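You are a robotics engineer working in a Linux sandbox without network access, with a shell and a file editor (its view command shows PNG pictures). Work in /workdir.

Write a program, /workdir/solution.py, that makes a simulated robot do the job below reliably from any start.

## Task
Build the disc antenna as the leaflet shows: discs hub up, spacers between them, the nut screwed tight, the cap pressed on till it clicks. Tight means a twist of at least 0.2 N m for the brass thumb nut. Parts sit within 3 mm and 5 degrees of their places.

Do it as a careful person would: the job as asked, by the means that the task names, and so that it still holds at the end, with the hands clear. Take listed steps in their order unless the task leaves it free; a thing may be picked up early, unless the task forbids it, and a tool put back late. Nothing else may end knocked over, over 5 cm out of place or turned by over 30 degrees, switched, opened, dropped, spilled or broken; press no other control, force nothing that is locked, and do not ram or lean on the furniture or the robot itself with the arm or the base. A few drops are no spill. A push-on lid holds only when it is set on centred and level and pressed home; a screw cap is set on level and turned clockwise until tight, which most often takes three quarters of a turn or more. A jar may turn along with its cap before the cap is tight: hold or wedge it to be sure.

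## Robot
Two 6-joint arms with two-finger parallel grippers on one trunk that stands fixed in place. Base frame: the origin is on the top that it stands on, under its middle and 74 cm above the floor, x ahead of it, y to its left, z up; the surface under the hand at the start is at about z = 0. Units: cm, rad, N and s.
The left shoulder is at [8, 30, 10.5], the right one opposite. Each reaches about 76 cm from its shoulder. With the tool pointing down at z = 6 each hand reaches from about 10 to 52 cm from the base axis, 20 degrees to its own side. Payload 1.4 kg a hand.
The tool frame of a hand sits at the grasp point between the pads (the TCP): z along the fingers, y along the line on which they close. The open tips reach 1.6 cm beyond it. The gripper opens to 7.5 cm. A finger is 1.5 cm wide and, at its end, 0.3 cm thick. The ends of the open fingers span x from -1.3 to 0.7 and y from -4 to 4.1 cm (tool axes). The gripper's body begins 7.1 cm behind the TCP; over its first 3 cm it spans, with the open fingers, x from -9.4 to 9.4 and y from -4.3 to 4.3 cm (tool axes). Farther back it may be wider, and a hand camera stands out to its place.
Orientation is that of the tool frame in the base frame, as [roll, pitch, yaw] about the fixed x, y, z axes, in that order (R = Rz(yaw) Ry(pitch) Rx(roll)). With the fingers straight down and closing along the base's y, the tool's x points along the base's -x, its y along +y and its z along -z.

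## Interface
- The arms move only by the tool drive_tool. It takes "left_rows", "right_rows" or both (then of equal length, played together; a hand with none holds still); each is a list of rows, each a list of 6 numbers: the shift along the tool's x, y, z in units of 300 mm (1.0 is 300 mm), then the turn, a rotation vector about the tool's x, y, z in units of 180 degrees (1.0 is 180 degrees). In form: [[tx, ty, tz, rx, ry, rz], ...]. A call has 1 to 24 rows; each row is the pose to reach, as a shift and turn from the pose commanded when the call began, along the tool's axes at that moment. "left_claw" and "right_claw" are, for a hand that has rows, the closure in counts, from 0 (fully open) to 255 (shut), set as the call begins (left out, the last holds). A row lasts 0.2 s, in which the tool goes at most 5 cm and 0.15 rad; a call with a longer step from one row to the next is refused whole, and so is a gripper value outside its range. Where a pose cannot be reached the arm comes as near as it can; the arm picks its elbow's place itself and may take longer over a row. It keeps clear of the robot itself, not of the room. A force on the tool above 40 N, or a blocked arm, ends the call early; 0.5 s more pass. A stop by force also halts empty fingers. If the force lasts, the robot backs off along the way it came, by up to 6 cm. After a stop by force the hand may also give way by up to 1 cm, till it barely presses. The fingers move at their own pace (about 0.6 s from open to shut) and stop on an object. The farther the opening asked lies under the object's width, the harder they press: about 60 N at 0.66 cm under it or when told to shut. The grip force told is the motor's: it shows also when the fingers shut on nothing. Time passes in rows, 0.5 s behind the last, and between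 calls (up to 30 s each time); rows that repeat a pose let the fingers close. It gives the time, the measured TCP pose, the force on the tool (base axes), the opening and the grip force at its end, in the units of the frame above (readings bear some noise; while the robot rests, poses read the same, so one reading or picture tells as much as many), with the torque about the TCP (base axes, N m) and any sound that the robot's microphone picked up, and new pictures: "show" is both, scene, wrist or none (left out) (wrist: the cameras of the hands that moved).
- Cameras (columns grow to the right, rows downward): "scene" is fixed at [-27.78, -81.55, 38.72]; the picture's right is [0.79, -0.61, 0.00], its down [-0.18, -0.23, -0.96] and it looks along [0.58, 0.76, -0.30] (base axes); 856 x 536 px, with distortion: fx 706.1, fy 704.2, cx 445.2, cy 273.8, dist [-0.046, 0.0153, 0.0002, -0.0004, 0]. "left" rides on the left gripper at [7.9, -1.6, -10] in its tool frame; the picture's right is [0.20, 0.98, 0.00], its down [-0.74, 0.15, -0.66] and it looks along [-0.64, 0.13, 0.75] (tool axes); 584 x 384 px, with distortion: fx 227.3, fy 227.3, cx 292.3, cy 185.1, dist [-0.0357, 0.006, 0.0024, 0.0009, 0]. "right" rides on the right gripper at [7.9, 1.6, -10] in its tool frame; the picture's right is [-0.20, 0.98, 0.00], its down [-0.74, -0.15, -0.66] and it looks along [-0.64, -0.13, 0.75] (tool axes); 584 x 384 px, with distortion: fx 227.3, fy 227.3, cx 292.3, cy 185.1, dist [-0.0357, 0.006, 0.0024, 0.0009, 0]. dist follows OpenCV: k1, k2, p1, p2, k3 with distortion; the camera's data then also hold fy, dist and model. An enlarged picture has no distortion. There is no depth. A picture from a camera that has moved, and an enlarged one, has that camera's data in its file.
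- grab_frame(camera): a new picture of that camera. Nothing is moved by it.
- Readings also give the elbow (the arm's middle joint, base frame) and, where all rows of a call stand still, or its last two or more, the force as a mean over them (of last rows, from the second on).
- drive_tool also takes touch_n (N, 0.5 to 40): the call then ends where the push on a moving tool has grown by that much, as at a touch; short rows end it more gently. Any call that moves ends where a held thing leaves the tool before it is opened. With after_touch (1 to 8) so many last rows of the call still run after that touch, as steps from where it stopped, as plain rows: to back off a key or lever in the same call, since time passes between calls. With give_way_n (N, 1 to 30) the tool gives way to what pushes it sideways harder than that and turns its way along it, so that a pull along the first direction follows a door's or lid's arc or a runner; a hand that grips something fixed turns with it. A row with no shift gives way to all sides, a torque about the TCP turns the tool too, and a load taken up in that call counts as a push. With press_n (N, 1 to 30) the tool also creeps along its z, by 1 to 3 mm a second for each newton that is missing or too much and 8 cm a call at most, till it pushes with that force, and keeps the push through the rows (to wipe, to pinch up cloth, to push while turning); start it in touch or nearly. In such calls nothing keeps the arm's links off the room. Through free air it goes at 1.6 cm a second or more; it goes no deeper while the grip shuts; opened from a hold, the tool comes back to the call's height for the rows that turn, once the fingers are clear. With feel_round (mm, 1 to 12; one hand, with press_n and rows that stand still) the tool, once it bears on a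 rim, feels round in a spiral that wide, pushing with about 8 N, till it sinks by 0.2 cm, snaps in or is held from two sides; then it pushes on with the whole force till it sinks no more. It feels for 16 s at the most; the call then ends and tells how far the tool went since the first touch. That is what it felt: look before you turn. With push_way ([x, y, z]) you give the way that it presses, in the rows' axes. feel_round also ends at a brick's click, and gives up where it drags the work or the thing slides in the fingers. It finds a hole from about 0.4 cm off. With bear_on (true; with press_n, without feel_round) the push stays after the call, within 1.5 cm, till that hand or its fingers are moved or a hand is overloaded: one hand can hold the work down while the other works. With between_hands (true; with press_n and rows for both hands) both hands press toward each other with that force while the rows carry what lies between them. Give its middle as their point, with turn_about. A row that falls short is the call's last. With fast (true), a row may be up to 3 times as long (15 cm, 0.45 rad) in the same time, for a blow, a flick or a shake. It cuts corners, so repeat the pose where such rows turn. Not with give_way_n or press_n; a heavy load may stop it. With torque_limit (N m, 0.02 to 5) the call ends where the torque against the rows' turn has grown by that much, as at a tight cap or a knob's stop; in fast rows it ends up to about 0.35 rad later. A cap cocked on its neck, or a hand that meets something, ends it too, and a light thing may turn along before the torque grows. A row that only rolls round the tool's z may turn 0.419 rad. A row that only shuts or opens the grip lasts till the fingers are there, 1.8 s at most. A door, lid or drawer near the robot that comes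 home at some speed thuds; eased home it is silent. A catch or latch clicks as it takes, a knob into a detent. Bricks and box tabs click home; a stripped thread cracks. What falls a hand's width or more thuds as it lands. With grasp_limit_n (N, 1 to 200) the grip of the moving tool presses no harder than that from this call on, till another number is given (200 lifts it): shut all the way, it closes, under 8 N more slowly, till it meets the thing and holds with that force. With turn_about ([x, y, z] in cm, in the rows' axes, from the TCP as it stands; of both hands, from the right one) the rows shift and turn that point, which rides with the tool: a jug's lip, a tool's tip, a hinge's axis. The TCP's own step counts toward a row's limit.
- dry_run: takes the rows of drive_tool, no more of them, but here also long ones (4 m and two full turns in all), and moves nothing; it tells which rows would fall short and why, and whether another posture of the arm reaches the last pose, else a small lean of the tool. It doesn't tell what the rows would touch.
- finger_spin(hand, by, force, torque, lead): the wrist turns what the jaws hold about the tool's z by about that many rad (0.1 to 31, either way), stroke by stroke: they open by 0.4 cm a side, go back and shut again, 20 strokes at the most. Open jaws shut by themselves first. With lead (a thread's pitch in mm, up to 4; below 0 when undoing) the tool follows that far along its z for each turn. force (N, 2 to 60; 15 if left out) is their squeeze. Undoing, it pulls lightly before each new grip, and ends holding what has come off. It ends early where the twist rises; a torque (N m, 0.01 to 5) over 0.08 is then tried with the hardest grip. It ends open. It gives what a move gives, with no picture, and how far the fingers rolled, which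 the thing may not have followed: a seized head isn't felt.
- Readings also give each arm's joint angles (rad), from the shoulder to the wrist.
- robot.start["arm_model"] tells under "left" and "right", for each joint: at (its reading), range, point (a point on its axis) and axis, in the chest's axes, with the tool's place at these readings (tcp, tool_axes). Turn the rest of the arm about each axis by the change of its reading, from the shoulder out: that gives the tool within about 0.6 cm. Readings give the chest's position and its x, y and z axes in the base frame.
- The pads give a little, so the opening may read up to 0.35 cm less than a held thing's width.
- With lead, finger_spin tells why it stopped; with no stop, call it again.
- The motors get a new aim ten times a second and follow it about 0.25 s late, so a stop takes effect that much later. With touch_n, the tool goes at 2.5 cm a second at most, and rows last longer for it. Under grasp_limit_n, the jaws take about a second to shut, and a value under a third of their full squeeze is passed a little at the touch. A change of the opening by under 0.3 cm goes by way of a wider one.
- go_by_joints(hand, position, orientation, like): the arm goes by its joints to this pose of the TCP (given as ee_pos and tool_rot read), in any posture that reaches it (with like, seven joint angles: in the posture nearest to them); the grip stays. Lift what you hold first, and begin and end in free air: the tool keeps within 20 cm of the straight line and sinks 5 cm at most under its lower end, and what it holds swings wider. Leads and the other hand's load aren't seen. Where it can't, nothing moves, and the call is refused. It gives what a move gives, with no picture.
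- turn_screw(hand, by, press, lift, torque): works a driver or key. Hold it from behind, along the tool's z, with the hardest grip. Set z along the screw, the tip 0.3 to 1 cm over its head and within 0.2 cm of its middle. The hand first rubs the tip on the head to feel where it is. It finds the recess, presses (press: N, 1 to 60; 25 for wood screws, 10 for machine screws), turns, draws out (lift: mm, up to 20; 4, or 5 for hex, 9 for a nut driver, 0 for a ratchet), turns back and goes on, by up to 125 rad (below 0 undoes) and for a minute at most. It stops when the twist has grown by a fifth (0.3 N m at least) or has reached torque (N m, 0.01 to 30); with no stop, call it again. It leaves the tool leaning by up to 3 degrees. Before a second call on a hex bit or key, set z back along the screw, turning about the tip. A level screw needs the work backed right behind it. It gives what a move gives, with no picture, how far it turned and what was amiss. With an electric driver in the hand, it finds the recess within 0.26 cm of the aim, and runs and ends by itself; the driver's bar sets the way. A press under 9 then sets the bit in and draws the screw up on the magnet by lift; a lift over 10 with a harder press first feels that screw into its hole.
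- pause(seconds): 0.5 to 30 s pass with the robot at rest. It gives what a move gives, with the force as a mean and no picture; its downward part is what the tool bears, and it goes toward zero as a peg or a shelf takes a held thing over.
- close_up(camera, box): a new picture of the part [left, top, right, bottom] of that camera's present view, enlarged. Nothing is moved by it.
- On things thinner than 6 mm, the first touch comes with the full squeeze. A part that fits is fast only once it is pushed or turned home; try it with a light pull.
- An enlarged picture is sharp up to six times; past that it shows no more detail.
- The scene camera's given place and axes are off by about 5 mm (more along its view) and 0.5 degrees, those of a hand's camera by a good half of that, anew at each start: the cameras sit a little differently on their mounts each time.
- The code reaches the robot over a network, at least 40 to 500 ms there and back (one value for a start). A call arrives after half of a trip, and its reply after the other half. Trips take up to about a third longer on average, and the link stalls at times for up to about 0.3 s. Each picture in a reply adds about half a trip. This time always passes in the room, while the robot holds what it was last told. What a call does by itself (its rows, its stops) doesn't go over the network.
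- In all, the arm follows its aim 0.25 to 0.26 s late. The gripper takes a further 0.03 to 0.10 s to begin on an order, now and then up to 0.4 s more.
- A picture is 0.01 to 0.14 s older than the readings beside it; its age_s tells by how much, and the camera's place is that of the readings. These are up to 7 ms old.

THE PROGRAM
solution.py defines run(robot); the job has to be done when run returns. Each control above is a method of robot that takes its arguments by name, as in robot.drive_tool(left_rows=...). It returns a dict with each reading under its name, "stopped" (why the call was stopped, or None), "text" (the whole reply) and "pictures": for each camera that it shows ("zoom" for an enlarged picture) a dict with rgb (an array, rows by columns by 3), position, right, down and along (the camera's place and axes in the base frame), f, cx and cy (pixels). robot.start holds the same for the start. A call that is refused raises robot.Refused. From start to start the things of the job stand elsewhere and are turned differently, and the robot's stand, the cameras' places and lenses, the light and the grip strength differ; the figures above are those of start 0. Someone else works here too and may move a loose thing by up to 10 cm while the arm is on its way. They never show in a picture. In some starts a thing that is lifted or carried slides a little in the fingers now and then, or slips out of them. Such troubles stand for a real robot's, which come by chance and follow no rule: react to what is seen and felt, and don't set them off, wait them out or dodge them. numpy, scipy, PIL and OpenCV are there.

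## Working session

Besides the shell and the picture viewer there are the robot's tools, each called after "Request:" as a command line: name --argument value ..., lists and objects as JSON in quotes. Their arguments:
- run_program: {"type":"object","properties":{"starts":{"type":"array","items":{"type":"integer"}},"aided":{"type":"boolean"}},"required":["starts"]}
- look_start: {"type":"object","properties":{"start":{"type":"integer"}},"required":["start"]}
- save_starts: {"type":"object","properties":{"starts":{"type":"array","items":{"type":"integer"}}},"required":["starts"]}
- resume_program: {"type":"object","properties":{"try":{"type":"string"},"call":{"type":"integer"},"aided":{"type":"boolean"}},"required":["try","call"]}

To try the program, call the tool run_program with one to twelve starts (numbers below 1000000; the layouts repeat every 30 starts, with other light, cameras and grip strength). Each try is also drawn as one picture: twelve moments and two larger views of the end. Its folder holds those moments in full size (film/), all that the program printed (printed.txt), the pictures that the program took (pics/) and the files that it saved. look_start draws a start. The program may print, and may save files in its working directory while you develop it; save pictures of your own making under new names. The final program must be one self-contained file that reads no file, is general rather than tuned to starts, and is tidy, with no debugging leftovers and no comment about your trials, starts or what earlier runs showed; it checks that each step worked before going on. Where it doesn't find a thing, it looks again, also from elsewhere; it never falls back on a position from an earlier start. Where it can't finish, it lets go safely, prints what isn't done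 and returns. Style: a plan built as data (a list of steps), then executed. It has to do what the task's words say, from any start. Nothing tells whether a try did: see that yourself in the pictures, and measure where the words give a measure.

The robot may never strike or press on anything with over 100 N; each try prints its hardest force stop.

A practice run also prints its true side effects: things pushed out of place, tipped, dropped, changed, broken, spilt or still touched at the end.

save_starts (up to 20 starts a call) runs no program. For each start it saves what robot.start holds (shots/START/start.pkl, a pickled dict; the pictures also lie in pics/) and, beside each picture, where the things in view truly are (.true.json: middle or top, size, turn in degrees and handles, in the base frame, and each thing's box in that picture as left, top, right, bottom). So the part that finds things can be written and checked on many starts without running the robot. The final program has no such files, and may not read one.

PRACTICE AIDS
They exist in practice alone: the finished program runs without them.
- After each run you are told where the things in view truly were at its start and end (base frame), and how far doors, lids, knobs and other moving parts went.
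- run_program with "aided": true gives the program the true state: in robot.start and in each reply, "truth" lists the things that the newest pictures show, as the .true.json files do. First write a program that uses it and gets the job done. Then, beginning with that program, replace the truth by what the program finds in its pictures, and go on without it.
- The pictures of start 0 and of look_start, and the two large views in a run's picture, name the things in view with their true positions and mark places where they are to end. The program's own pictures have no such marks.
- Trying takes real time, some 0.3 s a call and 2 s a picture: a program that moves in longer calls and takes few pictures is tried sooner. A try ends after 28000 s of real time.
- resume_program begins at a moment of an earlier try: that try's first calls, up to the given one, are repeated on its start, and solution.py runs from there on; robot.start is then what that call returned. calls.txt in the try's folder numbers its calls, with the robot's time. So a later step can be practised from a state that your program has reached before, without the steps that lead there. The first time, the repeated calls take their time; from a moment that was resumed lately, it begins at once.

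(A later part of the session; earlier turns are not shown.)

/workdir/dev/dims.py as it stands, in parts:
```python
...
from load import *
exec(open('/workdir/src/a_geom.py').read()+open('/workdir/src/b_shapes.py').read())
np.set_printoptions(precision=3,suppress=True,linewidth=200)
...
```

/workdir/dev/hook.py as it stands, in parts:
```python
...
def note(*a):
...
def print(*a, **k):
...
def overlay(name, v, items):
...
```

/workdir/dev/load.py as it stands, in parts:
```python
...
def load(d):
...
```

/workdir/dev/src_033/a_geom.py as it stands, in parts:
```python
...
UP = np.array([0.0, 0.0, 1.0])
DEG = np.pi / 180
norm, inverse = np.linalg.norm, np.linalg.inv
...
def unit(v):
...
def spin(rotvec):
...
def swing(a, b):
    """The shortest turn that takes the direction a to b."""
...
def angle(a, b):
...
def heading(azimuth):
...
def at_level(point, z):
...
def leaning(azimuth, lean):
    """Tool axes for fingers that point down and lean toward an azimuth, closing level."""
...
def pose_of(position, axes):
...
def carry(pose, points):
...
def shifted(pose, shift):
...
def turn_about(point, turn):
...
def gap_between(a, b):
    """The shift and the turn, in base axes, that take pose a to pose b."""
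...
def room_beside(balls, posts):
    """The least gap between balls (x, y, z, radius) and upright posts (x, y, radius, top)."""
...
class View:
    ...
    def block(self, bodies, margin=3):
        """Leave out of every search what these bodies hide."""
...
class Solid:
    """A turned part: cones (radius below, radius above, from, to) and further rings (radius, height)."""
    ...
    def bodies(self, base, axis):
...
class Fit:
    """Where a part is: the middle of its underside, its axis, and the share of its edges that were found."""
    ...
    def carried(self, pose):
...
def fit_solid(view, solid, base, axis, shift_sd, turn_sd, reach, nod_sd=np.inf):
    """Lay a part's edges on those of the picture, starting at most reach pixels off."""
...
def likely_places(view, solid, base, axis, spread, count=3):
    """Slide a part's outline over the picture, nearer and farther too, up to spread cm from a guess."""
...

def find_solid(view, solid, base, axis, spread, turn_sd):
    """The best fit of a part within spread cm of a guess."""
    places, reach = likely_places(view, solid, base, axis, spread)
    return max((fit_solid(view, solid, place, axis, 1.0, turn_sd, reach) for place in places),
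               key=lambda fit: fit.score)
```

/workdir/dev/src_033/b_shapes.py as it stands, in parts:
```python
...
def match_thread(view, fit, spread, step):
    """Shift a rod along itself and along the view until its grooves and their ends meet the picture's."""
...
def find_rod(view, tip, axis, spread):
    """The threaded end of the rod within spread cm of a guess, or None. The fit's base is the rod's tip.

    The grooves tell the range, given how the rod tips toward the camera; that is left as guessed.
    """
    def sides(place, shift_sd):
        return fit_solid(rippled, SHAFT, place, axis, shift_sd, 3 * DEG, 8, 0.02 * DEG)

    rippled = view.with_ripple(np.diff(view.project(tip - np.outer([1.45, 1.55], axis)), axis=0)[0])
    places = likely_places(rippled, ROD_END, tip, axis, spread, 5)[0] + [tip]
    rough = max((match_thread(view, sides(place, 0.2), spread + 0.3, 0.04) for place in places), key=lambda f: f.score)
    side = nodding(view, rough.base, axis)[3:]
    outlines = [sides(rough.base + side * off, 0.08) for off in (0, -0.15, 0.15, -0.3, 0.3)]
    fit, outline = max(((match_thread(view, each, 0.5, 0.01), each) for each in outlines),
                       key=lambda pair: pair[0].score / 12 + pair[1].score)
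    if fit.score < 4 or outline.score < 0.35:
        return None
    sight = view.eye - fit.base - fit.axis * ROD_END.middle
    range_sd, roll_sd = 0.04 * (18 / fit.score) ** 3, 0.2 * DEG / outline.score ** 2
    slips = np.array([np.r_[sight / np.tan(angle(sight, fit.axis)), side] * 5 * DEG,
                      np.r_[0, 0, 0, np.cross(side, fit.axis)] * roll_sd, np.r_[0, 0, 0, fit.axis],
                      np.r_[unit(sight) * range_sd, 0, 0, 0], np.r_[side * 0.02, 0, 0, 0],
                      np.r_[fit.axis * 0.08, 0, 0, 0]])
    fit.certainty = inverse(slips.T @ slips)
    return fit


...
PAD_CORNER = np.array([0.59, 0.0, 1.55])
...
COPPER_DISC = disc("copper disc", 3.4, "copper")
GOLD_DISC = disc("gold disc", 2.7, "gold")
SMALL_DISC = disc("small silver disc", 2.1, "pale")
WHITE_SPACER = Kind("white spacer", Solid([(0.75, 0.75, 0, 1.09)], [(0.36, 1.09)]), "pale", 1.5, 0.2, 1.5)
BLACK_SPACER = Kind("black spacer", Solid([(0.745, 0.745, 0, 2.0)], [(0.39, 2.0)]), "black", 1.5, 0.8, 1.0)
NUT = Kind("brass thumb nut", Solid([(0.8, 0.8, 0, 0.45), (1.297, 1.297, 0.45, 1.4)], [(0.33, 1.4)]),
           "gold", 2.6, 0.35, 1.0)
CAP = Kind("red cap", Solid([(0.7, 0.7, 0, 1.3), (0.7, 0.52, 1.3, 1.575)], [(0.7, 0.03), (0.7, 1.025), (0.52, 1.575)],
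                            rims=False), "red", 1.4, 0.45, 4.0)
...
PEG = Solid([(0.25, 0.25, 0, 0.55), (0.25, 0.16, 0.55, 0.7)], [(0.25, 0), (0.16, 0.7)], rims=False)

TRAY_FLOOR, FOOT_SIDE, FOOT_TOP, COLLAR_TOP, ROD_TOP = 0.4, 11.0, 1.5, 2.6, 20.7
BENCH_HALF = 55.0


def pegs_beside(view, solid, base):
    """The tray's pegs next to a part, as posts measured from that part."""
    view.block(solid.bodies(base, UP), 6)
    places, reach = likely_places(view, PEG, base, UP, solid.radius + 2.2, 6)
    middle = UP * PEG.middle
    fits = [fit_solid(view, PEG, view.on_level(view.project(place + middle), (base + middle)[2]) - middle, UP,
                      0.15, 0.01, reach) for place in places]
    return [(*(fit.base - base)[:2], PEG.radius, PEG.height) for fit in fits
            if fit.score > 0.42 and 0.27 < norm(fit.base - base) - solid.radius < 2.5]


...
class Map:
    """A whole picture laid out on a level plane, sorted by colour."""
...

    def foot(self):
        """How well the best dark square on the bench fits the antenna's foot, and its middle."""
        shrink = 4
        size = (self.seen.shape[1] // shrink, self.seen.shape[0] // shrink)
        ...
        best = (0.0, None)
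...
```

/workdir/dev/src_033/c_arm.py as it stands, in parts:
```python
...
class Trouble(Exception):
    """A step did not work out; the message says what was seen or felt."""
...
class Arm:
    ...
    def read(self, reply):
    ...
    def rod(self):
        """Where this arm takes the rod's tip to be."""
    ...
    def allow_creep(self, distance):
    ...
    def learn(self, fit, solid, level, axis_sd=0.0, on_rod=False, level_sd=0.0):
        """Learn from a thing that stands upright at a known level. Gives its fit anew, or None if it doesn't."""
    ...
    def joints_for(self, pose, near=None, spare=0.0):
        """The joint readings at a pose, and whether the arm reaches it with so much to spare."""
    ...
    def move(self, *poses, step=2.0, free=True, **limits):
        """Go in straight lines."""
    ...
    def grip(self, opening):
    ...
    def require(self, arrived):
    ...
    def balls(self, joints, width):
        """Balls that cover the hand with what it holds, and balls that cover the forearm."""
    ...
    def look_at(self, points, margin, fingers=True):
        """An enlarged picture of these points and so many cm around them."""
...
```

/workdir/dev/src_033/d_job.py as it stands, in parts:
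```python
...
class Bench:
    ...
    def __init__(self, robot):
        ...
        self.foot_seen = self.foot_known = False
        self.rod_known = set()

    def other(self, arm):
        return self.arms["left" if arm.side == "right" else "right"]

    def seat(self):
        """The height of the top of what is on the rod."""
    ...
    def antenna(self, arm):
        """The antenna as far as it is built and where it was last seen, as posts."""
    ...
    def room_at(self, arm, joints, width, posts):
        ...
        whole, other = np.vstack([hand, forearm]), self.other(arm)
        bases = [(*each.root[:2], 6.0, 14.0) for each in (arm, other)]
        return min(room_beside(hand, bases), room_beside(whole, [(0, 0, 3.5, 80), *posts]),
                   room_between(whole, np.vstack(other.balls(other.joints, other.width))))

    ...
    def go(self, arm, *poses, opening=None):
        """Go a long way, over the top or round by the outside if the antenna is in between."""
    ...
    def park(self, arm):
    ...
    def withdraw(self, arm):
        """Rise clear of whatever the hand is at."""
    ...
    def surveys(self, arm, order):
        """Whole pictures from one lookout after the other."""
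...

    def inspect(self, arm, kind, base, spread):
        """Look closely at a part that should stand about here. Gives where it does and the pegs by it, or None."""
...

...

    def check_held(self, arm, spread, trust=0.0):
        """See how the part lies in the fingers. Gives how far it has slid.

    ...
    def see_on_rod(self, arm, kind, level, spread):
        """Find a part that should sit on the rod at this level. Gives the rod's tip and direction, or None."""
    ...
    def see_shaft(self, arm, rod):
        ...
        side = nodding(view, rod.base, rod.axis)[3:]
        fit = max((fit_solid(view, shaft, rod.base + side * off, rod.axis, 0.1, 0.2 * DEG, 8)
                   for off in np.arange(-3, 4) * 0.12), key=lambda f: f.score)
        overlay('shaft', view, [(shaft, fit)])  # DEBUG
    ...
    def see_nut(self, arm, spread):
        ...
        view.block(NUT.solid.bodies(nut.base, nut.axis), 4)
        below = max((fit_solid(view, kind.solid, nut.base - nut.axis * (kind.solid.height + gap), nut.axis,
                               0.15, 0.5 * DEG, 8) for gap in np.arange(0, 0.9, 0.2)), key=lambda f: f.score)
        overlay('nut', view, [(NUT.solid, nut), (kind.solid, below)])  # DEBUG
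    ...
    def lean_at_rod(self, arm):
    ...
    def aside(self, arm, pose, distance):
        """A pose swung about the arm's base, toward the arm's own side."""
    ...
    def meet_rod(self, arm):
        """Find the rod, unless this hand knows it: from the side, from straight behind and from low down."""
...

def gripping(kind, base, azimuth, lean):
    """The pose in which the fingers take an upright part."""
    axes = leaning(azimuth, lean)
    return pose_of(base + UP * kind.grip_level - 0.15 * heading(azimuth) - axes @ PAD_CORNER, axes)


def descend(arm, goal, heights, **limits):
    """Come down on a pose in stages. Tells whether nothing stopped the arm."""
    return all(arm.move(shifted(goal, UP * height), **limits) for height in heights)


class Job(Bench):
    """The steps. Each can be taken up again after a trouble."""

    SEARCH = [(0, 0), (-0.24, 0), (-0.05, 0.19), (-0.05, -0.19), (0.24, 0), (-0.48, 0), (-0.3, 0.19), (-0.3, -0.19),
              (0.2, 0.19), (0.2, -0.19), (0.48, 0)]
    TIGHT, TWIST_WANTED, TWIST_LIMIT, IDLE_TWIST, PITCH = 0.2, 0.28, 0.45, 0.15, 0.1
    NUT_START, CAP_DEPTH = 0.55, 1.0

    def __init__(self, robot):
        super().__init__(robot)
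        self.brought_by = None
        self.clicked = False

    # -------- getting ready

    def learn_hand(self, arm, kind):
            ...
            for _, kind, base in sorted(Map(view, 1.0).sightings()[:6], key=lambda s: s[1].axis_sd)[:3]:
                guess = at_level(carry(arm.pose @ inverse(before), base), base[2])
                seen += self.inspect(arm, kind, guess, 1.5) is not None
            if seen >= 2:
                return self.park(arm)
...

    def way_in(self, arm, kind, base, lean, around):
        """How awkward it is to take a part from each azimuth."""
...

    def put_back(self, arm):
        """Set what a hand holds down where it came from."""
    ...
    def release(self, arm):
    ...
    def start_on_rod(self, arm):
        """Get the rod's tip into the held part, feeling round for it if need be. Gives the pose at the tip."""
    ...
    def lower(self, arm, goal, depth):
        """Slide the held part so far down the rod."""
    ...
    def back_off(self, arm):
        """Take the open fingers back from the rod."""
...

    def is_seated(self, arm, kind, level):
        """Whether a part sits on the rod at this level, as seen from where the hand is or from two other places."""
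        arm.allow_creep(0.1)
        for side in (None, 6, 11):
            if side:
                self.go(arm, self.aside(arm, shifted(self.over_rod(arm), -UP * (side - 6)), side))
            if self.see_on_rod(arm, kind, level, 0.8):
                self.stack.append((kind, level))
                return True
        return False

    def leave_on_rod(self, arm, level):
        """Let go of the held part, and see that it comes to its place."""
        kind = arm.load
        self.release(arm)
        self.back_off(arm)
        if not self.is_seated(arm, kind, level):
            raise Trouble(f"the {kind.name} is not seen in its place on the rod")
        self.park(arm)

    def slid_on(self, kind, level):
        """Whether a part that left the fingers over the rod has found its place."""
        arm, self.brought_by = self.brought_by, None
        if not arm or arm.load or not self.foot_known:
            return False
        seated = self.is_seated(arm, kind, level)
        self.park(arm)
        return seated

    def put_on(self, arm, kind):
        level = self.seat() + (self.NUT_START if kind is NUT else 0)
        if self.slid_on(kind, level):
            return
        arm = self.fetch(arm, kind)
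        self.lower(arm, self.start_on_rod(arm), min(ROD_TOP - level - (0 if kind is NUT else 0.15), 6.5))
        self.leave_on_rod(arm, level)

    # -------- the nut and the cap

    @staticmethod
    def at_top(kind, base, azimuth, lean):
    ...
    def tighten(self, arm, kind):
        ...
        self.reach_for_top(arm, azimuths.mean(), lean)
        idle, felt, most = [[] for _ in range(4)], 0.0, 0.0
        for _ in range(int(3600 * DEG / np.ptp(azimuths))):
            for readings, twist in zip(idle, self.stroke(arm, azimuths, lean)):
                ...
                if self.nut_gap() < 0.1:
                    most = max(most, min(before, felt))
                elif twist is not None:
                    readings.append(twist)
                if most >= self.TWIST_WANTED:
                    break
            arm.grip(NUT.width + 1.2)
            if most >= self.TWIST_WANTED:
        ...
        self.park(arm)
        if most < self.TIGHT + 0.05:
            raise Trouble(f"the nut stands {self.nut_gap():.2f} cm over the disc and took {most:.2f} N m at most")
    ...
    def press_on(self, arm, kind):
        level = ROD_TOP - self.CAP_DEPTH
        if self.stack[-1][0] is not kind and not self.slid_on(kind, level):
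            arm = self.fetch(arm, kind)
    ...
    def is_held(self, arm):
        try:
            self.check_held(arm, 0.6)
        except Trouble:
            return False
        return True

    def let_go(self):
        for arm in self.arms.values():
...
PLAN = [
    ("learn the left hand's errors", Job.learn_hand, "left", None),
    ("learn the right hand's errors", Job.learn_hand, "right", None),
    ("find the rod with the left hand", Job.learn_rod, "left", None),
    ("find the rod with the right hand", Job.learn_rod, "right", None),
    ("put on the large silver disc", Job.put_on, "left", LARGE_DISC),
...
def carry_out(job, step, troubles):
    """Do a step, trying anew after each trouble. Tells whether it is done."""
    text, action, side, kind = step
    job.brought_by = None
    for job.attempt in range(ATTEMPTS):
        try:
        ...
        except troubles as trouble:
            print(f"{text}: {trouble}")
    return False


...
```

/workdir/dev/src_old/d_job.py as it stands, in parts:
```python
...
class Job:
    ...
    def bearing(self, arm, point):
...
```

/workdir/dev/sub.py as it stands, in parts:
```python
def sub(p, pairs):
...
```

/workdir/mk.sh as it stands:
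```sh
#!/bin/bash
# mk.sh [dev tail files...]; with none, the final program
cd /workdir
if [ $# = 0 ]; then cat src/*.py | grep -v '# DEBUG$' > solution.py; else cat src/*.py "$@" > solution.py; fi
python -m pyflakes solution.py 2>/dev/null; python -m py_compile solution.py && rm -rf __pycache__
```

```bash
cd /workdir; cat > /tmp/d.py <<'E'
import pickle,glob,numpy as np,re
good=[];bad=[]
for d in sorted(glob.glob('runs/033_*')+glob.glob('runs/031_*')):
    N=open(d+'/notes.txt').read().split('\n'); L=pickle.load(open(d+'/log.pkl','rb')); grabs=[e['n'] for e in L if e['name']=='grab_frame']
    out=[]
    for i,l in enumerate(N):
        m=re.match(r'#(\d+) =====',l)
        if m: s=int(m[1])
        m=re.match(r'#(\d+) sighting (\S+) (.*)',l)
        if m:
            ok=any('azimuth' in x for x in N[i+1:i+4] if x.split()[0]==N[i+1].split()[0])
            k=re.search(r'inspect (.*) score (\S+)',N[i+1])
            (good if ok else bad).append((float(m[2]),k[1],float(k[2]),d[-2:],m[3]))
            if ok: out.append(sum(s<g<=int(m[1]) for g in grabs))
    print(d,out)
print(sorted(good)[-14:]); print(); print(sorted(bad))
print(sorted(g[2] for g in good)[:20])
E
python /tmp/d.py
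```

```text
runs/031_start32 [1, 1, 1, 1, 1, 1, 1, 2, 3, 1, 1, 2, 1, 2, 1, 1]
runs/031_start33 [1, 1, 1, 1, 1, 1, 1, 1, 1, 2, 2, 2, 1]
runs/031_start37 []
runs/031_start39 [2, 1, 1, 1, 1, 1, 1, 1, 1, 1, 1, 1, 2]
runs/031_start46 [2, 1, 1, 1, 1, 1, 1, 2, 1, 1, 1, 1, 1]
runs/031_start48 [2, 1, 2, 1, 1, 1, 1, 1, 1, 1, 1, 1, 3]
runs/033_start62 [1, 1, 1, 1, 1, 1, 1, 1, 3, 6, 1, 2, 1, 2, 3, 4, 5, 1]
runs/033_start63 [1, 2, 1, 1, 1, 1, 1, 1, 1, 1, 2, 2, 2, 1]
runs/033_start64 [2, 1, 1, 1, 1, 1, 1, 2, 1, 1, 2, 1, 1, 2, 2]
runs/033_start66 [1, 1, 2, 37]
runs/033_start67 [1, 1, 2, 1, 1, 1, 1, 1, 1, 1, 1, 1, 1]
runs/033_start68 [1, 2, 2, 3, 6, 9, 10, 11, 12]
runs/033_start71 [1, 1, 1, 1, 1, 1, 1, 1, 1, 1, 2, 1, 1]
runs/033_start74 [1, 1, 2, 1, 1, 2, 1, 1, 1, 1, 1, 1, 1, 1]
runs/033_start75 [2, 1, 2, 1, 1, 1, 1, 2, 1, 2, 1, 1, 1, 2]
runs/033_start76 [2, 1, 1, 1, 1, 1, 1, 1, 1, 1, 1, 1, 2]
runs/033_start88 [2, 1, 1, 1, 1, 1, 1, 1, 1, 1, 2, 2, 2]
runs/033_start89 [2, 1, 1, 1, 1, 1, 1, 1, 1, 2, 2, 2, 1]
[(1.22, 'black spacer', 0.89, '64', '[ 30.73 -29.49   0.4 ]'), (1.29, 'brass thumb nut', 0.89, '46', '[ 41.76 -25.65   0.4 ]'), (1.31, 'gold disc', 0.87, '32', '[19.25 24.18  0.4 ]'), (1.35, 'white spacer', 0.79, '68', '[ 17.46 -25.03   0.4 ]'), (1.5, 'white spacer', 0.79, '68', '[ 17.46 -25.03   0.4 ]'), (1.69, 'black spacer', 0.89, '88', '[ 32.22 -34.45   0.4 ]'), (1.87, 'white spacer', 0.83, '66', '[ 39.9  -27.38   0.4 ]'), (1.91, 'gold disc', 0.87, '62', '[19.62 24.17  0.4 ]'), (2.05, 'white spacer', 0.82, '68', '[ 32.32 -14.24   0.4 ]'), (2.14, 'brass thumb nut', 0.9, '71', '[ 40.4  -41.02   0.4 ]'), (2.2, 'small silver disc', 0.84, '32', '[19.69 12.38  0.4 ]'), (2.23, 'small silver disc', 0.85, '32', '[19.57 12.13  0.4 ]'), (2.32, 'large silver disc', 0.85, '71', '[41.13 23.79  0.4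 ]'), (2.36, 'large silver disc', 0.87, '66', '[39.85 25.33  0.4 ]')]

[(1.28, 'white spacer', 0.01, '66', '[  4.48 -55.31   0.4 ]'), (1.29, 'white spacer', 0.12, '66', '[ 50.23 -45.64   0.4 ]'), (1.33, 'white spacer', 0.86, '68', '[ 17.34 -24.9    0.4 ]'), (1.41, 'copper disc', 0.62, '67', '[25.98 45.17  0.4 ]'), (1.42, 'copper disc', 0.73, '75', '[29.3  39.32  0.4 ]'), (1.42, 'white spacer', 0.0, '66', '[ 14.15 -56.55   0.4 ]'), (1.49, 'copper disc', 0.52, '68', '[18.86 43.51  0.4 ]'), (1.49, 'copper disc', 0.58, '74', '[24.32 43.77  0.4 ]'), (1.49, 'white spacer', 0.08, '66', '[ 19.11 -60.76   0.4 ]'), (1.5, 'copper disc', 0.62, '48', '[25.61 41.1   0.4 ]'), (1.57, 'gold disc', 0.47, '62', '[23.82 17.17  0.4 ]'), (1.59, 'small silver disc', 0.28, '62', '[ 33.58 -40.4    0.4 ]'), (1.6, 'red cap', 0.42, '48', '[ 19.93 -44.88   0.  ]'), (1.67, 'small silver disc', 0.3, '32', '[ 33.7 -40.4   0.4]'), (1.68, 'red cap', 0.46, '75', '[ 24.21 -45.39   0.  ]'), (1.7, 'brass thumb nut', 0.28, '71', '[ 40.77 -45.24   0.4 ]'), (1.7, 'red cap', 0.45, '76', '[ 24.34 -49.8    0.  ]'), (1.74, 'brass thumb nut', 0.53, '88', '[ 24.34 -64.92   0.  ]'), (1.74, 'white spacer', 0.2, '66', '[ 33.54 -64.67   0.  ]'), (1.77, 'red cap', 0.36, '39', '[ 19.67 -50.68   0.  ]'), (1.78, 'brass thumb nut', 0.28, '33', '[ 41.39 -45.36   0.4 ]'), (1.82, 'white spacer', 0.19, '66', '[ 33.54 -64.79   0.  ]'), (1.9, 'red cap', 0.4, '48', '[ 21.69 -44.88   0.  ]'), (1.9, 'white spacer', 0.2, '66', '[ 37.73 -65.     0.  ]'), (1.96, 'brass thumb nut', 0.26, '89', '[ 40.65 -48.09   0.4 ]'), (1.96, 'white spacer', 0.23, '66', '[ 33.67 -64.67   0.  ]'), (1.98, 'large silver disc', 0.31, '64', '[37.32 20.99  0.4 ]'), (1.99, 'large silver disc', 0.27, '89', '[43.29 13.86  0.4 ]'), (1.99, 'red cap', 0.46, '76', '[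 26.1 -49.8   0. ]'), (1.99, 'white spacer', 0.39, '66', '[24.97 46.27  0.  ]'), (2.0, 'large silver disc', 0.23, '76', '[43.39  5.75  0.  ]'), (2.0, 'white spacer', 0.21, '66', '[ 39.59 -64.92   0.  ]'), (2.0, 'white spacer', 0.29, '66', '[ 37.57 -64.67   0.  ]'), (2.01, 'red cap', 0.35, '64', '[ 22.7  -50.68   0.  ]'), (2.03, 'black spacer', 0.35, '89', '[ 37.57 -60.25   0.  ]'), (2.03, 'white spacer', 0.19, '66', '[ 34.58 -65.     0.  ]'), (2.04, 'large silver disc', 0.28, '66', '[43.03 16.04  0.4 ]'), (2.04, 'white spacer', 0.4, '66', '[ 44.91 -64.54   0.  ]'), (2.05, 'black spacer', 0.42, '63', '[ 41.6  -58.62   0.  ]'), (2.06, 'large silver disc', 0.35, '88', '[41.12 17.55  0.4 ]'), (2.06, 'white spacer', 0.23, '66', '[ 35.05 -64.67   0.  ]'), (2.07, 'black spacer', 0.34, '89', '[ 40.09 -60.25   0.  ]'), (2.08, 'red cap', 0.41, '39', '[ 21.44 -50.68   0.  ]'), (2.09, 'large silver disc', 0.2, '46', '[43.76  5.5   0.  ]'), (2.09, 'white spacer', 0.17, '66', '[ 38.46 -64.79   0.  ]'), (2.1, 'red cap', 0.37, '88', '[ 24.09 -55.09   0.  ]'), (2.11, 'white spacer', 0.59, '66', '[ 22.54 -65.65   0.  ]'), (2.12, 'brass thumb nut', 0.3, '63', '[ 41.27 -45.11   0.4 ]'), (2.12, 'white spacer', 0.41, '66', '[24.74 46.35  0.  ]'), (2.12, 'white spacer', 0.44, '66', '[24.84 46.27  0.  ]'), (2.12, 'white spacer', 0.49, '66', '[ 22.4  -65.12   0.4 ]'), (2.12, 'white spacer', 0.5, '66', '[ 22.45 -65.42   0.  ]'), (2.12, 'white spacer', 0.57, '66', '[ 22.42 -65.52   0.  ]'), (2.13, 'white spacer', 0.44, '66', '[ 41.23 -64.92   0.  ]'), (2.14, 'black spacer', 0.27, '33', '[ 30.39 -59.62   0.  ]'), (2.14, 'white spacer', 0.24, '66', '[ 35.84 -65.13   0.  ]'), (2.16, 'large silver disc', 0.28, '71', '[43.16 14.25  0.4 ]'), (2.16, 'white spacer', 0.43, '66', '[26.38 46.4   0.  ]'), (2.16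, 'white spacer', 0.44, '66', '[26.76 46.27  0.  ]'), (2.17, 'white spacer', 0.4, '66', '[24.62 46.35  0.  ]'), (2.18, 'white spacer', 0.42, '66', '[ 45.04 -64.42   0.  ]'), (2.18, 'white spacer', 0.43, '66', '[ 45.16 -64.42   0.  ]'), (2.18, 'white spacer', 0.43, '66', '[24.99 46.35  0.  ]'), (2.19, 'white spacer', 0.48, '66', '[26.76 46.27  0.  ]'), (2.2, 'large silver disc', 0.25, '75', '[41.84  2.8   0.  ]'), (2.2, 'white spacer', 0.43, '66', '[24.84 46.27  0.  ]'), (2.21, 'white spacer', 0.24, '66', '[ 35.4  -65.02   0.  ]'), (2.21, 'white spacer', 0.42, '66', '[24.8  46.37  0.  ]'), (2.23, 'large silver disc', 0.28, '39', '[29.16  5.35  0.  ]'), (2.23, 'white spacer', 0.41, '66', '[26.76 46.35  0.  ]'), (2.26, 'white spacer', 0.43, '66', '[26.99 46.27  0.  ]'), (2.27, 'black spacer', 0.23, '63', '[ 36.31 -58.87   0.  ]'), (2.27, 'black spacer', 0.27, '63', '[38.71 -1.91  0.  ]'), (2.27, 'white spacer', 0.44, '66', '[26.57 46.37  0.  ]'), (2.28, 'brass thumb nut', 0.47, '64', '[ 21.57 -60.63   0.  ]'), (2.28, 'white spacer', 0.41, '66', '[26.86 46.27  0.  ]'), (2.28, 'white spacer', 0.42, '66', '[25.94 46.37  0.  ]'), (2.28, 'white spacer', 0.45, '66', '[26.63 46.35  0.  ]'), (2.29, 'black spacer', 0.23, '89', '[ 33.54 -60.25   0.  ]'), (2.3, 'white spacer', 0.2, '66', '[ 40.88 -65.25   0.  ]'), (2.3, 'white spacer', 0.22, '66', '[ 39.87 -65.13   0.  ]'), (2.34, 'black spacer', 0.23, '33', '[ 34.55 -59.37   0.  ]'), (2.35, 'white spacer', 0.28, '66', '[34.24 20.84  0.4 ]'), (2.36, 'white spacer', 0.29, '66', '[ 30.35 -65.4    0.  ]'), (2.38, 'white spacer', 0.41, '66', '[24.68 46.5   0.  ]'), (2.38, 'white spacer', 0.43, '66', '[26.69 50.4   0.  ]'), (2.38, 'white spacer', 0.45, '66', '[53.32 17.42  0.  ]'), (2.41, 'white spacer', 0.38, '68', '[ 17.16 -61.01   0.  ]'),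 (2.43, 'white spacer', 0.23, '66', '[ 52.1  -23.35   0.  ]'), (2.43, 'white spacer', 0.42, '66', '[26.76 50.26  0.  ]'), (2.45, 'white spacer', 0.51, '66', '[26.57 50.28  0.  ]'), (2.46, 'white spacer', 0.43, '66', '[26.89 50.3   0.  ]')]
[0.65, 0.72, 0.77, 0.77, 0.78, 0.78, 0.79, 0.79, 0.8, 0.8, 0.8, 0.8, 0.8, 0.81, 0.81, 0.81, 0.81, 0.81, 0.81, 0.81]
```

```bash
cd /workdir; cat dev/sub.py; cat > /tmp/ed.py <<'E'
import sys; sys.path.insert(0,'dev')
from sub import sub
sub('src/a_geom.py', [
('''def find_solid(view, solid, base, axis, spread, turn_sd):
    """The best fit of a part within spread cm of a guess."""
    places, reach = likely_places(view, solid, base, axis, spread)
    return max((fit_solid(view, solid, place, axis, 1.0, turn_sd, reach) for place in places),
               key=lambda fit: fit.score)''',
'''def best_fit(fits):
    return max(fits, key=lambda fit: fit.score)


def find_solid(view, solid, base, axis, spread, turn_sd, count=3):
    """The best fit of a part within spread cm of a guess."""
    places, reach = likely_places(view, solid, base, axis, spread, count)
    return best_fit(fit_solid(view, solid, place, axis, 1.0, turn_sd, reach) for place in places)'''),
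])
sub('src/b_shapes.py', [
('''    rough = max((match_thread(view, sides(place, 0.2), spread + 0.3, 0.04) for place in places), key=lambda f: f.score)''',
 '''    rough = best_fit(match_thread(view, sides(place, 0.2), spread + 0.3, 0.04) for place in places)'''),
('''
TRAY_FLOOR, FOOT_SIDE, FOOT_TOP, COLLAR_TOP, ROD_TOP = 0.4, 11.0, 1.5, 2.6, 20.7
BENCH_HALF = 55.0
''', '''SMALL_PLATE = Solid(SMALL_DISC.solid.cones[:1])

TRAY_FLOOR, TRAY_RIM, FOOT_SIDE, FOOT_TOP, COLLAR_TOP, ROD_TOP = 0.4, 1.1, 11.0, 1.5, 2.6, 20.7
BENCH_HALF = 55.0


class Loose:
    """A part on the bench: where it is, the level of the floor under it, and the things round it.

    These are posts whose places are measured from the part. A flat part is known to stand upright on that floor.
    """

    def __init__(self, kind, base, floor, around=()):
        self.kind, self.base, self.axis, self.flat = kind, base, UP, True
        self.floor, self.around = floor, list(around)

    def middle(self):
        return self.base + self.axis * self.kind.solid.middle

    def posts(self):
        return np.reshape(self.around, (-1, 4)) + np.r_[self.middle()[:2], 0, 0]


def find_askew(view, part, spread):
    """The best fit of a part that may have come to lie tilted or on its side."""
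    solid, fits = part.kind.solid, []
    ways = [(12, 6), (25, 8)] + [(90, 16)] * (solid.radius < 2)
    axes = [spin(heading(2 * np.pi * i / count) * tilt * DEG) @ UP for tilt, count in [(0, 1)] + ways
            for i in range(count)]
    for axis in axes:
        fit = find_solid(view, solid, part.middle() - axis * solid.middle, axis, spread, 10 * DEG, 1)
        fit = fit_solid(view, solid, fit.base, fit.axis, 1.0, 10 * DEG, 6)
        if -0.7 < np.vstack(solid.bodies(fit.base, fit.axis))[:, 2].min() - part.floor < 1.6:
            fits.append(fit)
    return best_fit(fits + [Fit(part.base, UP)])
'''),
('''def pegs_beside(view, solid, base):
    """The tray's pegs next to a part, as posts measured from that part."""''',
'''def pegs_beside(view, solid, base):
    """The tray's pegs next to an upright part, as posts measured from that part."""'''),
('''    return [(*(fit.base - base)[:2], PEG.radius, PEG.height) for fit in fits''',
 '''    return [(*(fit.base - base)[:2], PEG.radius, TRAY_FLOOR + PEG.height) for fit in fits'''),
('''    def foot(self):''', '''    def surroundings(self, sightings, kind, base):
        """The other parts and the rim of a tray round a part, as posts measured from it."""
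        tray, table = (ndimage.binary_opening(self.masks[name], iterations=3) for name in ("tray", "table"))
        rim = self.place(np.argwhere(tray & ndimage.binary_dilation(table, iterations=2))[::3]) - base
        return [(x, y, 0.2, TRAY_RIM) for x, y, _ in rim if kind.solid.radius - 0.3 < np.hypot(x, y) < 4] + [
            (*(place - base)[:2], max(cone[:2]), place[2] + cone[3])
            for doubt, other, place in sightings for cone in other.solid.cones
            if doubt < 1.4 and norm(place - base) > kind.solid.radius + 0.6]

    def foot(self):'''),
])
sub('src/d_job.py', [
('''        self.rod_known = set()

    def other''', '''        self.rod_known = set()
        self.upset = set()

    def other'''),
('''        bases = [(*each.root[:2], 6.0, 14.0) for each in (arm, other)]
''', '''        bases = [(each.root[0], each.root[1] + y, radius, top) for each in (arm, other)
                 for y, radius, top in ((0, 6.0, 14.0), (-7, 4.6, 6.0), (7, 4.6, 6.0))]
'''),
(('''    def inspect(self, arm, kind, base, spread):''', '''    def check_held('''),
'''    def inspect(self, arm, part, spread, any_way=False):
        """Look closely at a loose part and note where it is. Tells whether it was there."""
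        solid = part.kind.solid
        guess = at_level(part.base, part.floor) if part.flat else part.base
        view = arm.look_at(np.vstack(solid.bodies(guess, part.axis)), 0.3 + spread)
        fit = find_solid(view, solid, guess, part.axis, spread + 0.3, 5 * DEG)
        if any_way:
            askew = find_askew(view, part, spread)
            note('askew %.2f' % askew.score, askew.base - guess, askew.axis, 'upright %.2f' % fit.score)  # DEBUG
            tilted = abs(askew.axis[2]) < np.cos(12 * DEG) and askew.score > fit.score + 0.06
            if askew.score > 0.65 and (tilted or solid.radius > 2):
                fit, part.flat = askew, False
        overlay('inspect', view, [(solid, fit)])  # DEBUG
        note('inspect', part.kind.name, 'score %.2f' % fit.score, fit.base - guess, np.cross(UP, fit.axis)[:2] / DEG, part.flat)  # DEBUG
        if fit.score < 0.57:
            return False
        if part.flat and solid.radius < 2 and spread > 1:
            if fit_solid(view, SMALL_PLATE, fit.base, fit.axis, 0.1, 1 * DEG, 5).score > 0.65:
                note('a plate is under it')  # DEBUG
                return False
            part.around += pegs_beside(view, solid, fit.base)
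        if part.flat:
            fit = arm.learn(fit, solid, part.floor, part.kind.axis_sd)
        if fit:
            part.base, part.axis = fit.base, UP if part.flat else fit.axis
        return bool(fit)

    def find_part(self, arm, kind):
        """A loose part of this kind, or None. Doubtful sightings count only once no clear one is to be had."""
        for order, most_doubt in ((range(3), 1.15), (range(len(self.LOOKOUTS)), 2.5)):
            for view in self.surveys(arm, order):
                view.block([Solid([(radius, radius, top - 1.2, top)]).bodies(np.array([x, y, 0]), UP)[0]
                            for x, y, radius, top in self.antenna(arm)[2:]])
                plan = Map(view, 1.0)
                sightings = plan.sightings()
                for guess in [place for doubt, other, place in sightings
                              if other is kind and doubt < most_doubt and place[1] * arm.sign > -3][:3]:
                    note('sighting', [s[0] for s in sightings if s[2] is guess and s[1] is kind][0], guess)  # DEBUG
                    part = Loose(kind, guess, guess[2], plan.surroundings(sightings, kind, guess))
                    if self.inspect(arm, part, 1.5, kind in self.upset):
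                        return part
        return None

'''),
('''        fit = max((fit_solid(view, shaft, rod.base + side * off, rod.axis, 0.1, 0.2 * DEG, 8)
                   for off in np.arange(-3, 4) * 0.12), key=lambda f: f.score)''',
'''        fit = best_fit(fit_solid(view, shaft, rod.base + side * off, rod.axis, 0.1, 0.2 * DEG, 8)
                       for off in np.arange(-3, 4) * 0.12)'''),
('''        below = max((fit_solid(view, kind.solid, nut.base - nut.axis * (kind.solid.height + gap), nut.axis,
                               0.15, 0.5 * DEG, 8) for gap in np.arange(0, 0.9, 0.2)), key=lambda f: f.score)''',
'''        below = best_fit(fit_solid(view, kind.solid, nut.base - nut.axis * (kind.solid.height + gap), nut.axis,
                                   0.15, 0.5 * DEG, 8) for gap in np.arange(0, 0.9, 0.2))'''),
(('''def gripping(kind, base, azimuth, lean):''', '''class Job(Bench):'''),
'''def gripping(kind, base, azimuth, lean):
    """The pose in which the fingers take an upright part."""
    axes = leaning(azimuth, lean)
    return pose_of(base + UP * kind.grip_level - 0.15 * heading(azimuth) - axes @ PAD_CORNER, axes)


def taking(part, azimuth, lean, height=0.0):
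    """The same for a loose part, which may be tilted, and so far up along its axis."""
    upright = gripping(part.kind, part.base + UP * height, azimuth, lean)
    return turn_about(part.base, swing(UP, part.axis)) @ upright


def pinching(middle, azimuth, lean):
    """The pose in which the very ends of the pads are on the middle of a part."""
    axes = leaning(azimuth, lean)
    return pose_of(middle - 1.25 * axes[:, 2], axes)


def descend(arm, goal, heights, way=UP, **limits):
    """Come down on a pose in stages. Tells whether nothing stopped the arm."""
    return all(arm.move(shifted(goal, way * height), **limits) for height in heights)


'''),
('''        self.brought_by = None
        self.clicked = False
''', '''        self.brought_by = None
        self.tried = []
        self.clicked = False
'''),
('''                guess = at_level(carry(arm.pose @ inverse(before), base), base[2])
                seen += self.inspect(arm, kind, guess, 1.5) is not None
''', '''                seen += self.inspect(arm, Loose(kind, carry(arm.pose @ inverse(before), base), base[2]), 1.5)
'''),
(('''    def way_in(self, arm''', '''    def put_back(self, arm):'''),
'''    def awkwardness(self, arm, part, pose):
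        """How little room a hand has at a loose part, from the robot, the antenna, other things and the floor."""
        opening, joints = part.kind.width + 1.2, arm.joints_for(pose)[0]
        hand = np.vstack([arm.balls(joints, width)[0] for width in (part.kind.width, opening)])
        room = min(self.room(arm, shifted(pose, UP * height), opening, self.antenna(arm)) for height in (0, 6))
        lacks = [2.0 - room, 1.5 * (1.0 - room_beside(hand, part.posts())),
                 5 * (part.floor - (hand[:, 2] - hand[:, 3]).min()), (np.abs(hand[:, 1]) + hand[:, 3]).max() - BENCH_HALF]
        return (np.maximum(lacks, 0) ** 2).sum()

    def ways_in(self, arm, part, pose_for):
        """How awkward it is to come at a part from each azimuth. Those that were tried in vain count as more so."""
        radial = arm.bearing(part.base)
        return {degrees: self.awkwardness(arm, part, pose_for(radial + degrees * DEG)) + abs(degrees) / 200
                + sum(2 * np.exp(-((degrees - tried) / 25) ** 2) for tried in self.tried)
                for degrees in range(-100, 101, 10)}

    def look_again(self, arm, part, spread):
        if not self.inspect(arm, part, spread):
            raise Trouble(f"the {part.kind.name} is no longer seen where it was")

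    def shut_on(self, arm, part, goal):
        """Come down beside a part, shut the fingers on it and lift it."""
        kind = part.kind
        arm.require(descend(arm, goal, [0.9, 0.4, 0], part.axis if part.axis[2] > 0.7 else UP))
        note('down', gap_between(goal, arm.pose) * [1, 1, 1, 57, 57, 57])  # DEBUG
        if arm.pose[2, 3] > goal[2, 3] + 0.25:
            raise Trouble(f"the fingers do not get down beside the {kind.name}")
        held = Fit(part.base, part.axis).carried(inverse(arm.pose))
        shut = arm.grip(0)
        note('gripped', arm.width, arm.reply[arm.side + '_grasp_force'])  # DEBUG
        if not shut or not -0.45 < arm.width - kind.width < 0.1:
            raise Trouble(f"the fingers do not shut on the {kind.name}: they stand {arm.width} cm apart")
        arm.load, arm.held, arm.taken_from = kind, held, goal
        arm.require(arm.move(shifted(goal, UP * 1.5), step=0.5, free=False) and arm.move(shifted(goal, UP * 5)))

    def pick_up(self, arm, part):
        """Take a part so that it can be held level over the rod. Tells whether it is within reach."""
        kind, lean, degrees = part.kind, self.lean_at_rod(arm), None
        for _ in range(3):
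            costs = self.ways_in(arm, part, lambda azimuth: taking(part, azimuth, lean))
            if min(costs.values()) > 20:
                return False
            if degrees is not None and costs[degrees] < min(costs.values()) + 0.3:
                break
            degrees = min(costs, key=costs.get)
            note('azimuth', degrees, costs[degrees], 'lean', lean / DEG, np.array([p[:2] for p in part.around if p[2] < 0.3]).round(1).tolist()[:6])  # DEBUG
            azimuth = arm.bearing(part.base) + degrees * DEG
            self.go(arm, shifted(taking(part, azimuth, lean), UP * 6), opening=kind.width + 1.2)
            self.look_again(arm, part, 1.5)
        self.tried.append(degrees)
        above = kind.solid.height - kind.grip_level + 0.7
        arm.require(descend(arm, taking(part, azimuth, lean), [above + 1, above], part.axis))
        self.look_again(arm, part, 0.4)
        self.shut_on(arm, part, taking(part, azimuth, lean))
        self.tried.pop()
        self.check_held(arm, 0.4, trust=0.7 if kind.solid.radius > 2 else 0.3)
        return True

    def stand_up(self, arm, part):
        """Pinch a part that lies on its side with the fingers leaning back, and set it down with them leaning ahead."""
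        def pinch():
            return pinching(at_level(part.middle(), part.floor + solid.radius), np.arctan2(*part.axis[1::-1]) + flip, lean)

        kind, solid, costs = part.kind, part.kind.solid, {}
        for flip in (0, np.pi) if kind in (WHITE_SPACER, BLACK_SPACER) else (0,):
            for lean in np.array([-24, -19, -14]) * DEG:
                costs[flip, lean] = self.awkwardness(arm, part, pinch()) + 5 * lean
        flip, lean = min(costs, key=costs.get)
        note('stand up', flip, lean / DEG, np.array(list(costs.values())))  # DEBUG
        if costs[flip, lean] > 20:
            return
        self.go(arm, shifted(pinch(), UP * 6), opening=kind.width + 1.2)
        self.look_again(arm, part, 1.5)
        arm.require(descend(arm, pinch(), [3.0, 2.0]))
        self.look_again(arm, part, 0.4)
        self.shut_on(arm, part, pinch())
        tilt = 90 * DEG + lean - self.SETTING_LEAN
        middle = at_level(part.middle(), part.floor + solid.middle * np.cos(tilt) + solid.radius * np.sin(tilt))
        costs = self.ways_in(arm, part, lambda azimuth: pinching(middle, azimuth, self.SETTING_LEAN))
        arm.taken_from = pinching(middle, arm.bearing(middle) + min(costs, key=costs.get) * DEG, self.SETTING_LEAN)
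        self.put_back(arm)

    def fetch(self, arm, kind):
        """Get a part into this hand or, if it doesn't find one, into the other. Gives that hand."""
        hands = (arm, self.other(arm))
        for hand in hands:
            if hand.load is kind:
                return hand
        for hand in hands:
            part = self.find_part(hand, kind)
            if part and part.axis[2] < 0.5:
                self.stand_up(hand, part)
                part = self.find_part(hand, kind)
            if part and part.axis[2] > 0.5 and self.pick_up(hand, part):
                return hand
            self.park(hand)
        raise Trouble(f"no {kind.name} is in sight and in reach")

'''),
('''    NUT_START, CAP_DEPTH = 0.55, 1.0
''', '''    NUT_START, CAP_DEPTH, SETTING_LEAN = 0.55, 1.0, 45 * DEG
'''),
(('''    def is_seated(self, arm''', '''    def put_on(self'''),
'''    def is_seated(self, arm, kind, level):
        """Whether a part is seen on the rod at this level, from where the hand is or from lower down beside it."""
        arm.allow_creep(0.1)
        if self.see_on_rod(arm, kind, level, 0.8):
            return True
        azimuth = arm.bearing(arm.rod)
        for side, height, back in ((10, 4, 2), (9, 8, 1), (7, 11, 0)):
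            point = at_level(arm.rod, min(level + height, ROD_TOP + 3)) - heading(azimuth) * back
            pose = self.aside(arm, pose_of(point, leaning(azimuth, self.lean_at_rod(arm))), side)
            if self.room(arm, pose, arm.width, self.antenna(arm)) > 1.8:
                self.go(arm, pose)
                if self.see_on_rod(arm, kind, level, 0.6):
                    return True
        return False

    def leave_on_rod(self, arm, level):
        """Let go of a part that was felt to go over the rod, and see it come to its place.

        Glare can hide a part. The next one is seen at its right level only if this one is under it.
        """
        kind = arm.load
        self.release(arm)
        self.back_off(arm)
        seen = self.is_seated(arm, kind, level)
        if not seen and (self.unseen or kind in (NUT, CAP)):
            raise Trouble(f"the {kind.name} is not seen in its place on the rod")
        self.stack.append((kind, level))
        self.unseen = not seen
        self.park(arm)

    def slid_on(self, kind, level):
        """Whether a part that left the fingers over the rod has found its place."""
        arm, self.brought_by = self.brought_by, None
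        if not arm or arm.load or not self.foot_known:
            return False
        seated = self.is_seated(arm, kind, level)
        self.stack += [(kind, level)] * seated
        self.park(arm)
        return seated

'''),
('''        self.clicked = False

    # -------- getting ready''', '''        self.unseen = self.clicked = False

    # -------- getting ready'''),
('''    job.brought_by = None
    for job.attempt''', '''    job.brought_by, job.tried = None, []
    for job.attempt'''),
('''            print(f"{text}: {trouble}")
    return False''', '''            print(f"{text}: {trouble}")
            job.upset.add(kind)
    return False'''),
])
E
python /tmp/ed.py && ./mk.sh dev/hook.py
```

```text
def sub(p, pairs):
    s=open(p).read()
    for a,b in pairs:
        if isinstance(a,tuple): i=s.index(a[0]); a=s[i:s.index(a[1],i)]
        assert s.count(a)==1,(s.count(a),a)
        s=s.replace(a,b)
    open(p,'w').write(s)
```

```bash
cd /workdir; cat > /tmp/ed.py <<'E'
import sys; sys.path.insert(0,'dev')
from sub import sub
sub('src/d_job.py', [
('(tilted or solid.radius > 2)', '(tilted or solid.radius > 1)'),
(('''    def leave_on_rod(self, arm, level):''', '''    # -------- the nut and the cap'''),
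'''    def has_arrived(self, kind, level):
        """Whether a part that left the fingers over the rod is in its place; if so, it is noted there.

        Glare can hide a part. If it was felt to slide down, the level of the next one then vouches for it.
        """
        arm = self.brought_by
        if not arm or arm.load:
            return False
        self.meet_rod(arm)
        seen = self.is_seated(arm, kind, level)
        self.park(arm)
        arrived = seen or self.felt_on and self.top_seen and kind not in (NUT, CAP)
        if arrived:
            self.stack.append((kind, level))
            self.top_seen = seen
        self.brought_by, self.felt_on = None, False
        return arrived

    def leave_on_rod(self, arm, level):
        """Let go of a part that was felt to go over the rod, and see it come to its place."""
        kind, self.felt_on = arm.load, True
        self.release(arm)
        self.back_off(arm)
        if not self.has_arrived(kind, level):
            raise Trouble(f"the {kind.name} is not seen in its place on the rod")

    def put_on(self, arm, kind):
        level = self.seat() + (self.NUT_START if kind is NUT else 0)
        if not self.has_arrived(kind, level):
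            arm = self.fetch(arm, kind)
            self.lower(arm, self.start_on_rod(arm), min(ROD_TOP - level - (0 if kind is NUT else 0.15), 6.5))
            self.leave_on_rod(arm, level)

'''),
('not self.slid_on(kind, level):', 'not self.has_arrived(kind, level):'),
('''        self.unseen = self.clicked = False
''', '''        self.felt_on = self.clicked = False
        self.top_seen = True
'''),
('''        idle, felt, most = [[] for _ in range(4)], 0.0, 0.0
''', '''        idle, felt, most, firm = [[] for _ in range(4)], 0.0, 0.0, 0
'''),
('''                    most = max(most, min(before, felt))
''', '''                    most = max(most, min(before, felt))
                    firm += felt > self.TIGHT
'''),
('''            if most >= self.TWIST_WANTED:
                break
        arm.require(arm.move(*[''', '''            if most >= self.TWIST_WANTED or firm >= 8:
                break
        arm.require(arm.move(*['''),
('''        if most < self.TIGHT + 0.05:''', '''        if most < self.TIGHT + 0.03:'''),
('''        try:
            self.check_held(arm, 0.6)
        except Trouble:
            return False
        return True
''', '''        try:
            self.check_held(arm, 0.6)
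        except Trouble:
            return False
        return angle(arm.held.axis, -UP) < 55 * DEG
'''),
])
E
python /tmp/ed.py; cat > dev/e42.py <<'E'

def truth_of(robot, arm, kind):
    r = robot.grab_frame(camera='scene')
    word = kind.name.split()[0] + ' ' if kind is not CAP else 'cap'
    return [(t['centre'], t.get('tilt')) for t in r.get('truth', []) if word in t['name'] and kind.name.split()[-1] in t['name']]
def main(robot):
    global run
    J = Job(robot); troubles = (Trouble, robot.Refused); rng = np.random.default_rng(int(abs(robot.start['left_ee_pos'][0]) * 1000))
    for step in PLAN[:4]: carry_out(J, step, troubles)
    def drop(J, arm, kind):
        arm = J.fetch(arm, kind); J.holder = arm
    def fetch_only(J, arm, kind):
        arm = J.fetch(arm, kind); note('OK HELD', kind.name, arm.held.base, arm.held.axis); J.put_back(arm); J.park(arm)
    for side, kind, lean in (('right', CAP, 75), ('left', COPPER_DISC, 0), ('right', WHITE_SPACER, 75), ('left', GOLD_DISC, 0), ('right', BLACK_SPACER, 75), ('right', NUT, 60)):
        J.upset.discard(kind)
        for i in range(1):
            PLAN.append(('drop ' + kind.name, drop, side, kind)); PLAN.append(('again ' + kind.name, fetch_only, side, kind))
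            if not carry_out(J, PLAN[-2], troubles): continue
            arm = J.holder; p = arm.taken_from[:3, 3]
            if lean: pose = pose_of(arm.root + unit(p - arm.root) * max(norm(p - arm.root), 24) * [1, 1, 0] + UP * 6, leaning(arm.bearing(p) + rng.uniform(-1.2, 1.2), -20 * DEG))
            else: pose = shifted(arm.taken_from, UP * 4 + heading(rng.uniform(0, 6.3)) * 4.5)
            J.go(arm, shifted(pose, UP * 4), pose); J.release(arm); J.withdraw(arm); J.park(arm)
            note('TRUTH', kind.name, truth_of(robot, arm, kind)); J.upset.add(kind)
            keep = J.find_part
            if kind in (WHITE_SPACER, BLACK_SPACER):
                def near(a, k, keep=keep, at=pose[:3, 3]):
                    old = Map.sightings
                    Map.sightings = lambda m: [s for s in old(m) if s[1] is not k or norm((s[2] - at)[:2]) < 4.5]
                    try: return keep(a, k)
                    finally: Map.sightings = old
                J.__dict__['find_part'] = near
            globals()['checkpoint'] = lambda *a: None
            ok = carry_out(J, PLAN[-1], troubles); J.__dict__.pop('find_part', None)
            print(kind.name, ok); note('TRUTH', kind.name, truth_of(robot, arm, kind))
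ATTEMPTS = 2
E
./mk.sh dev/hook.py dev/e42.py
```

```text
(no output)
```

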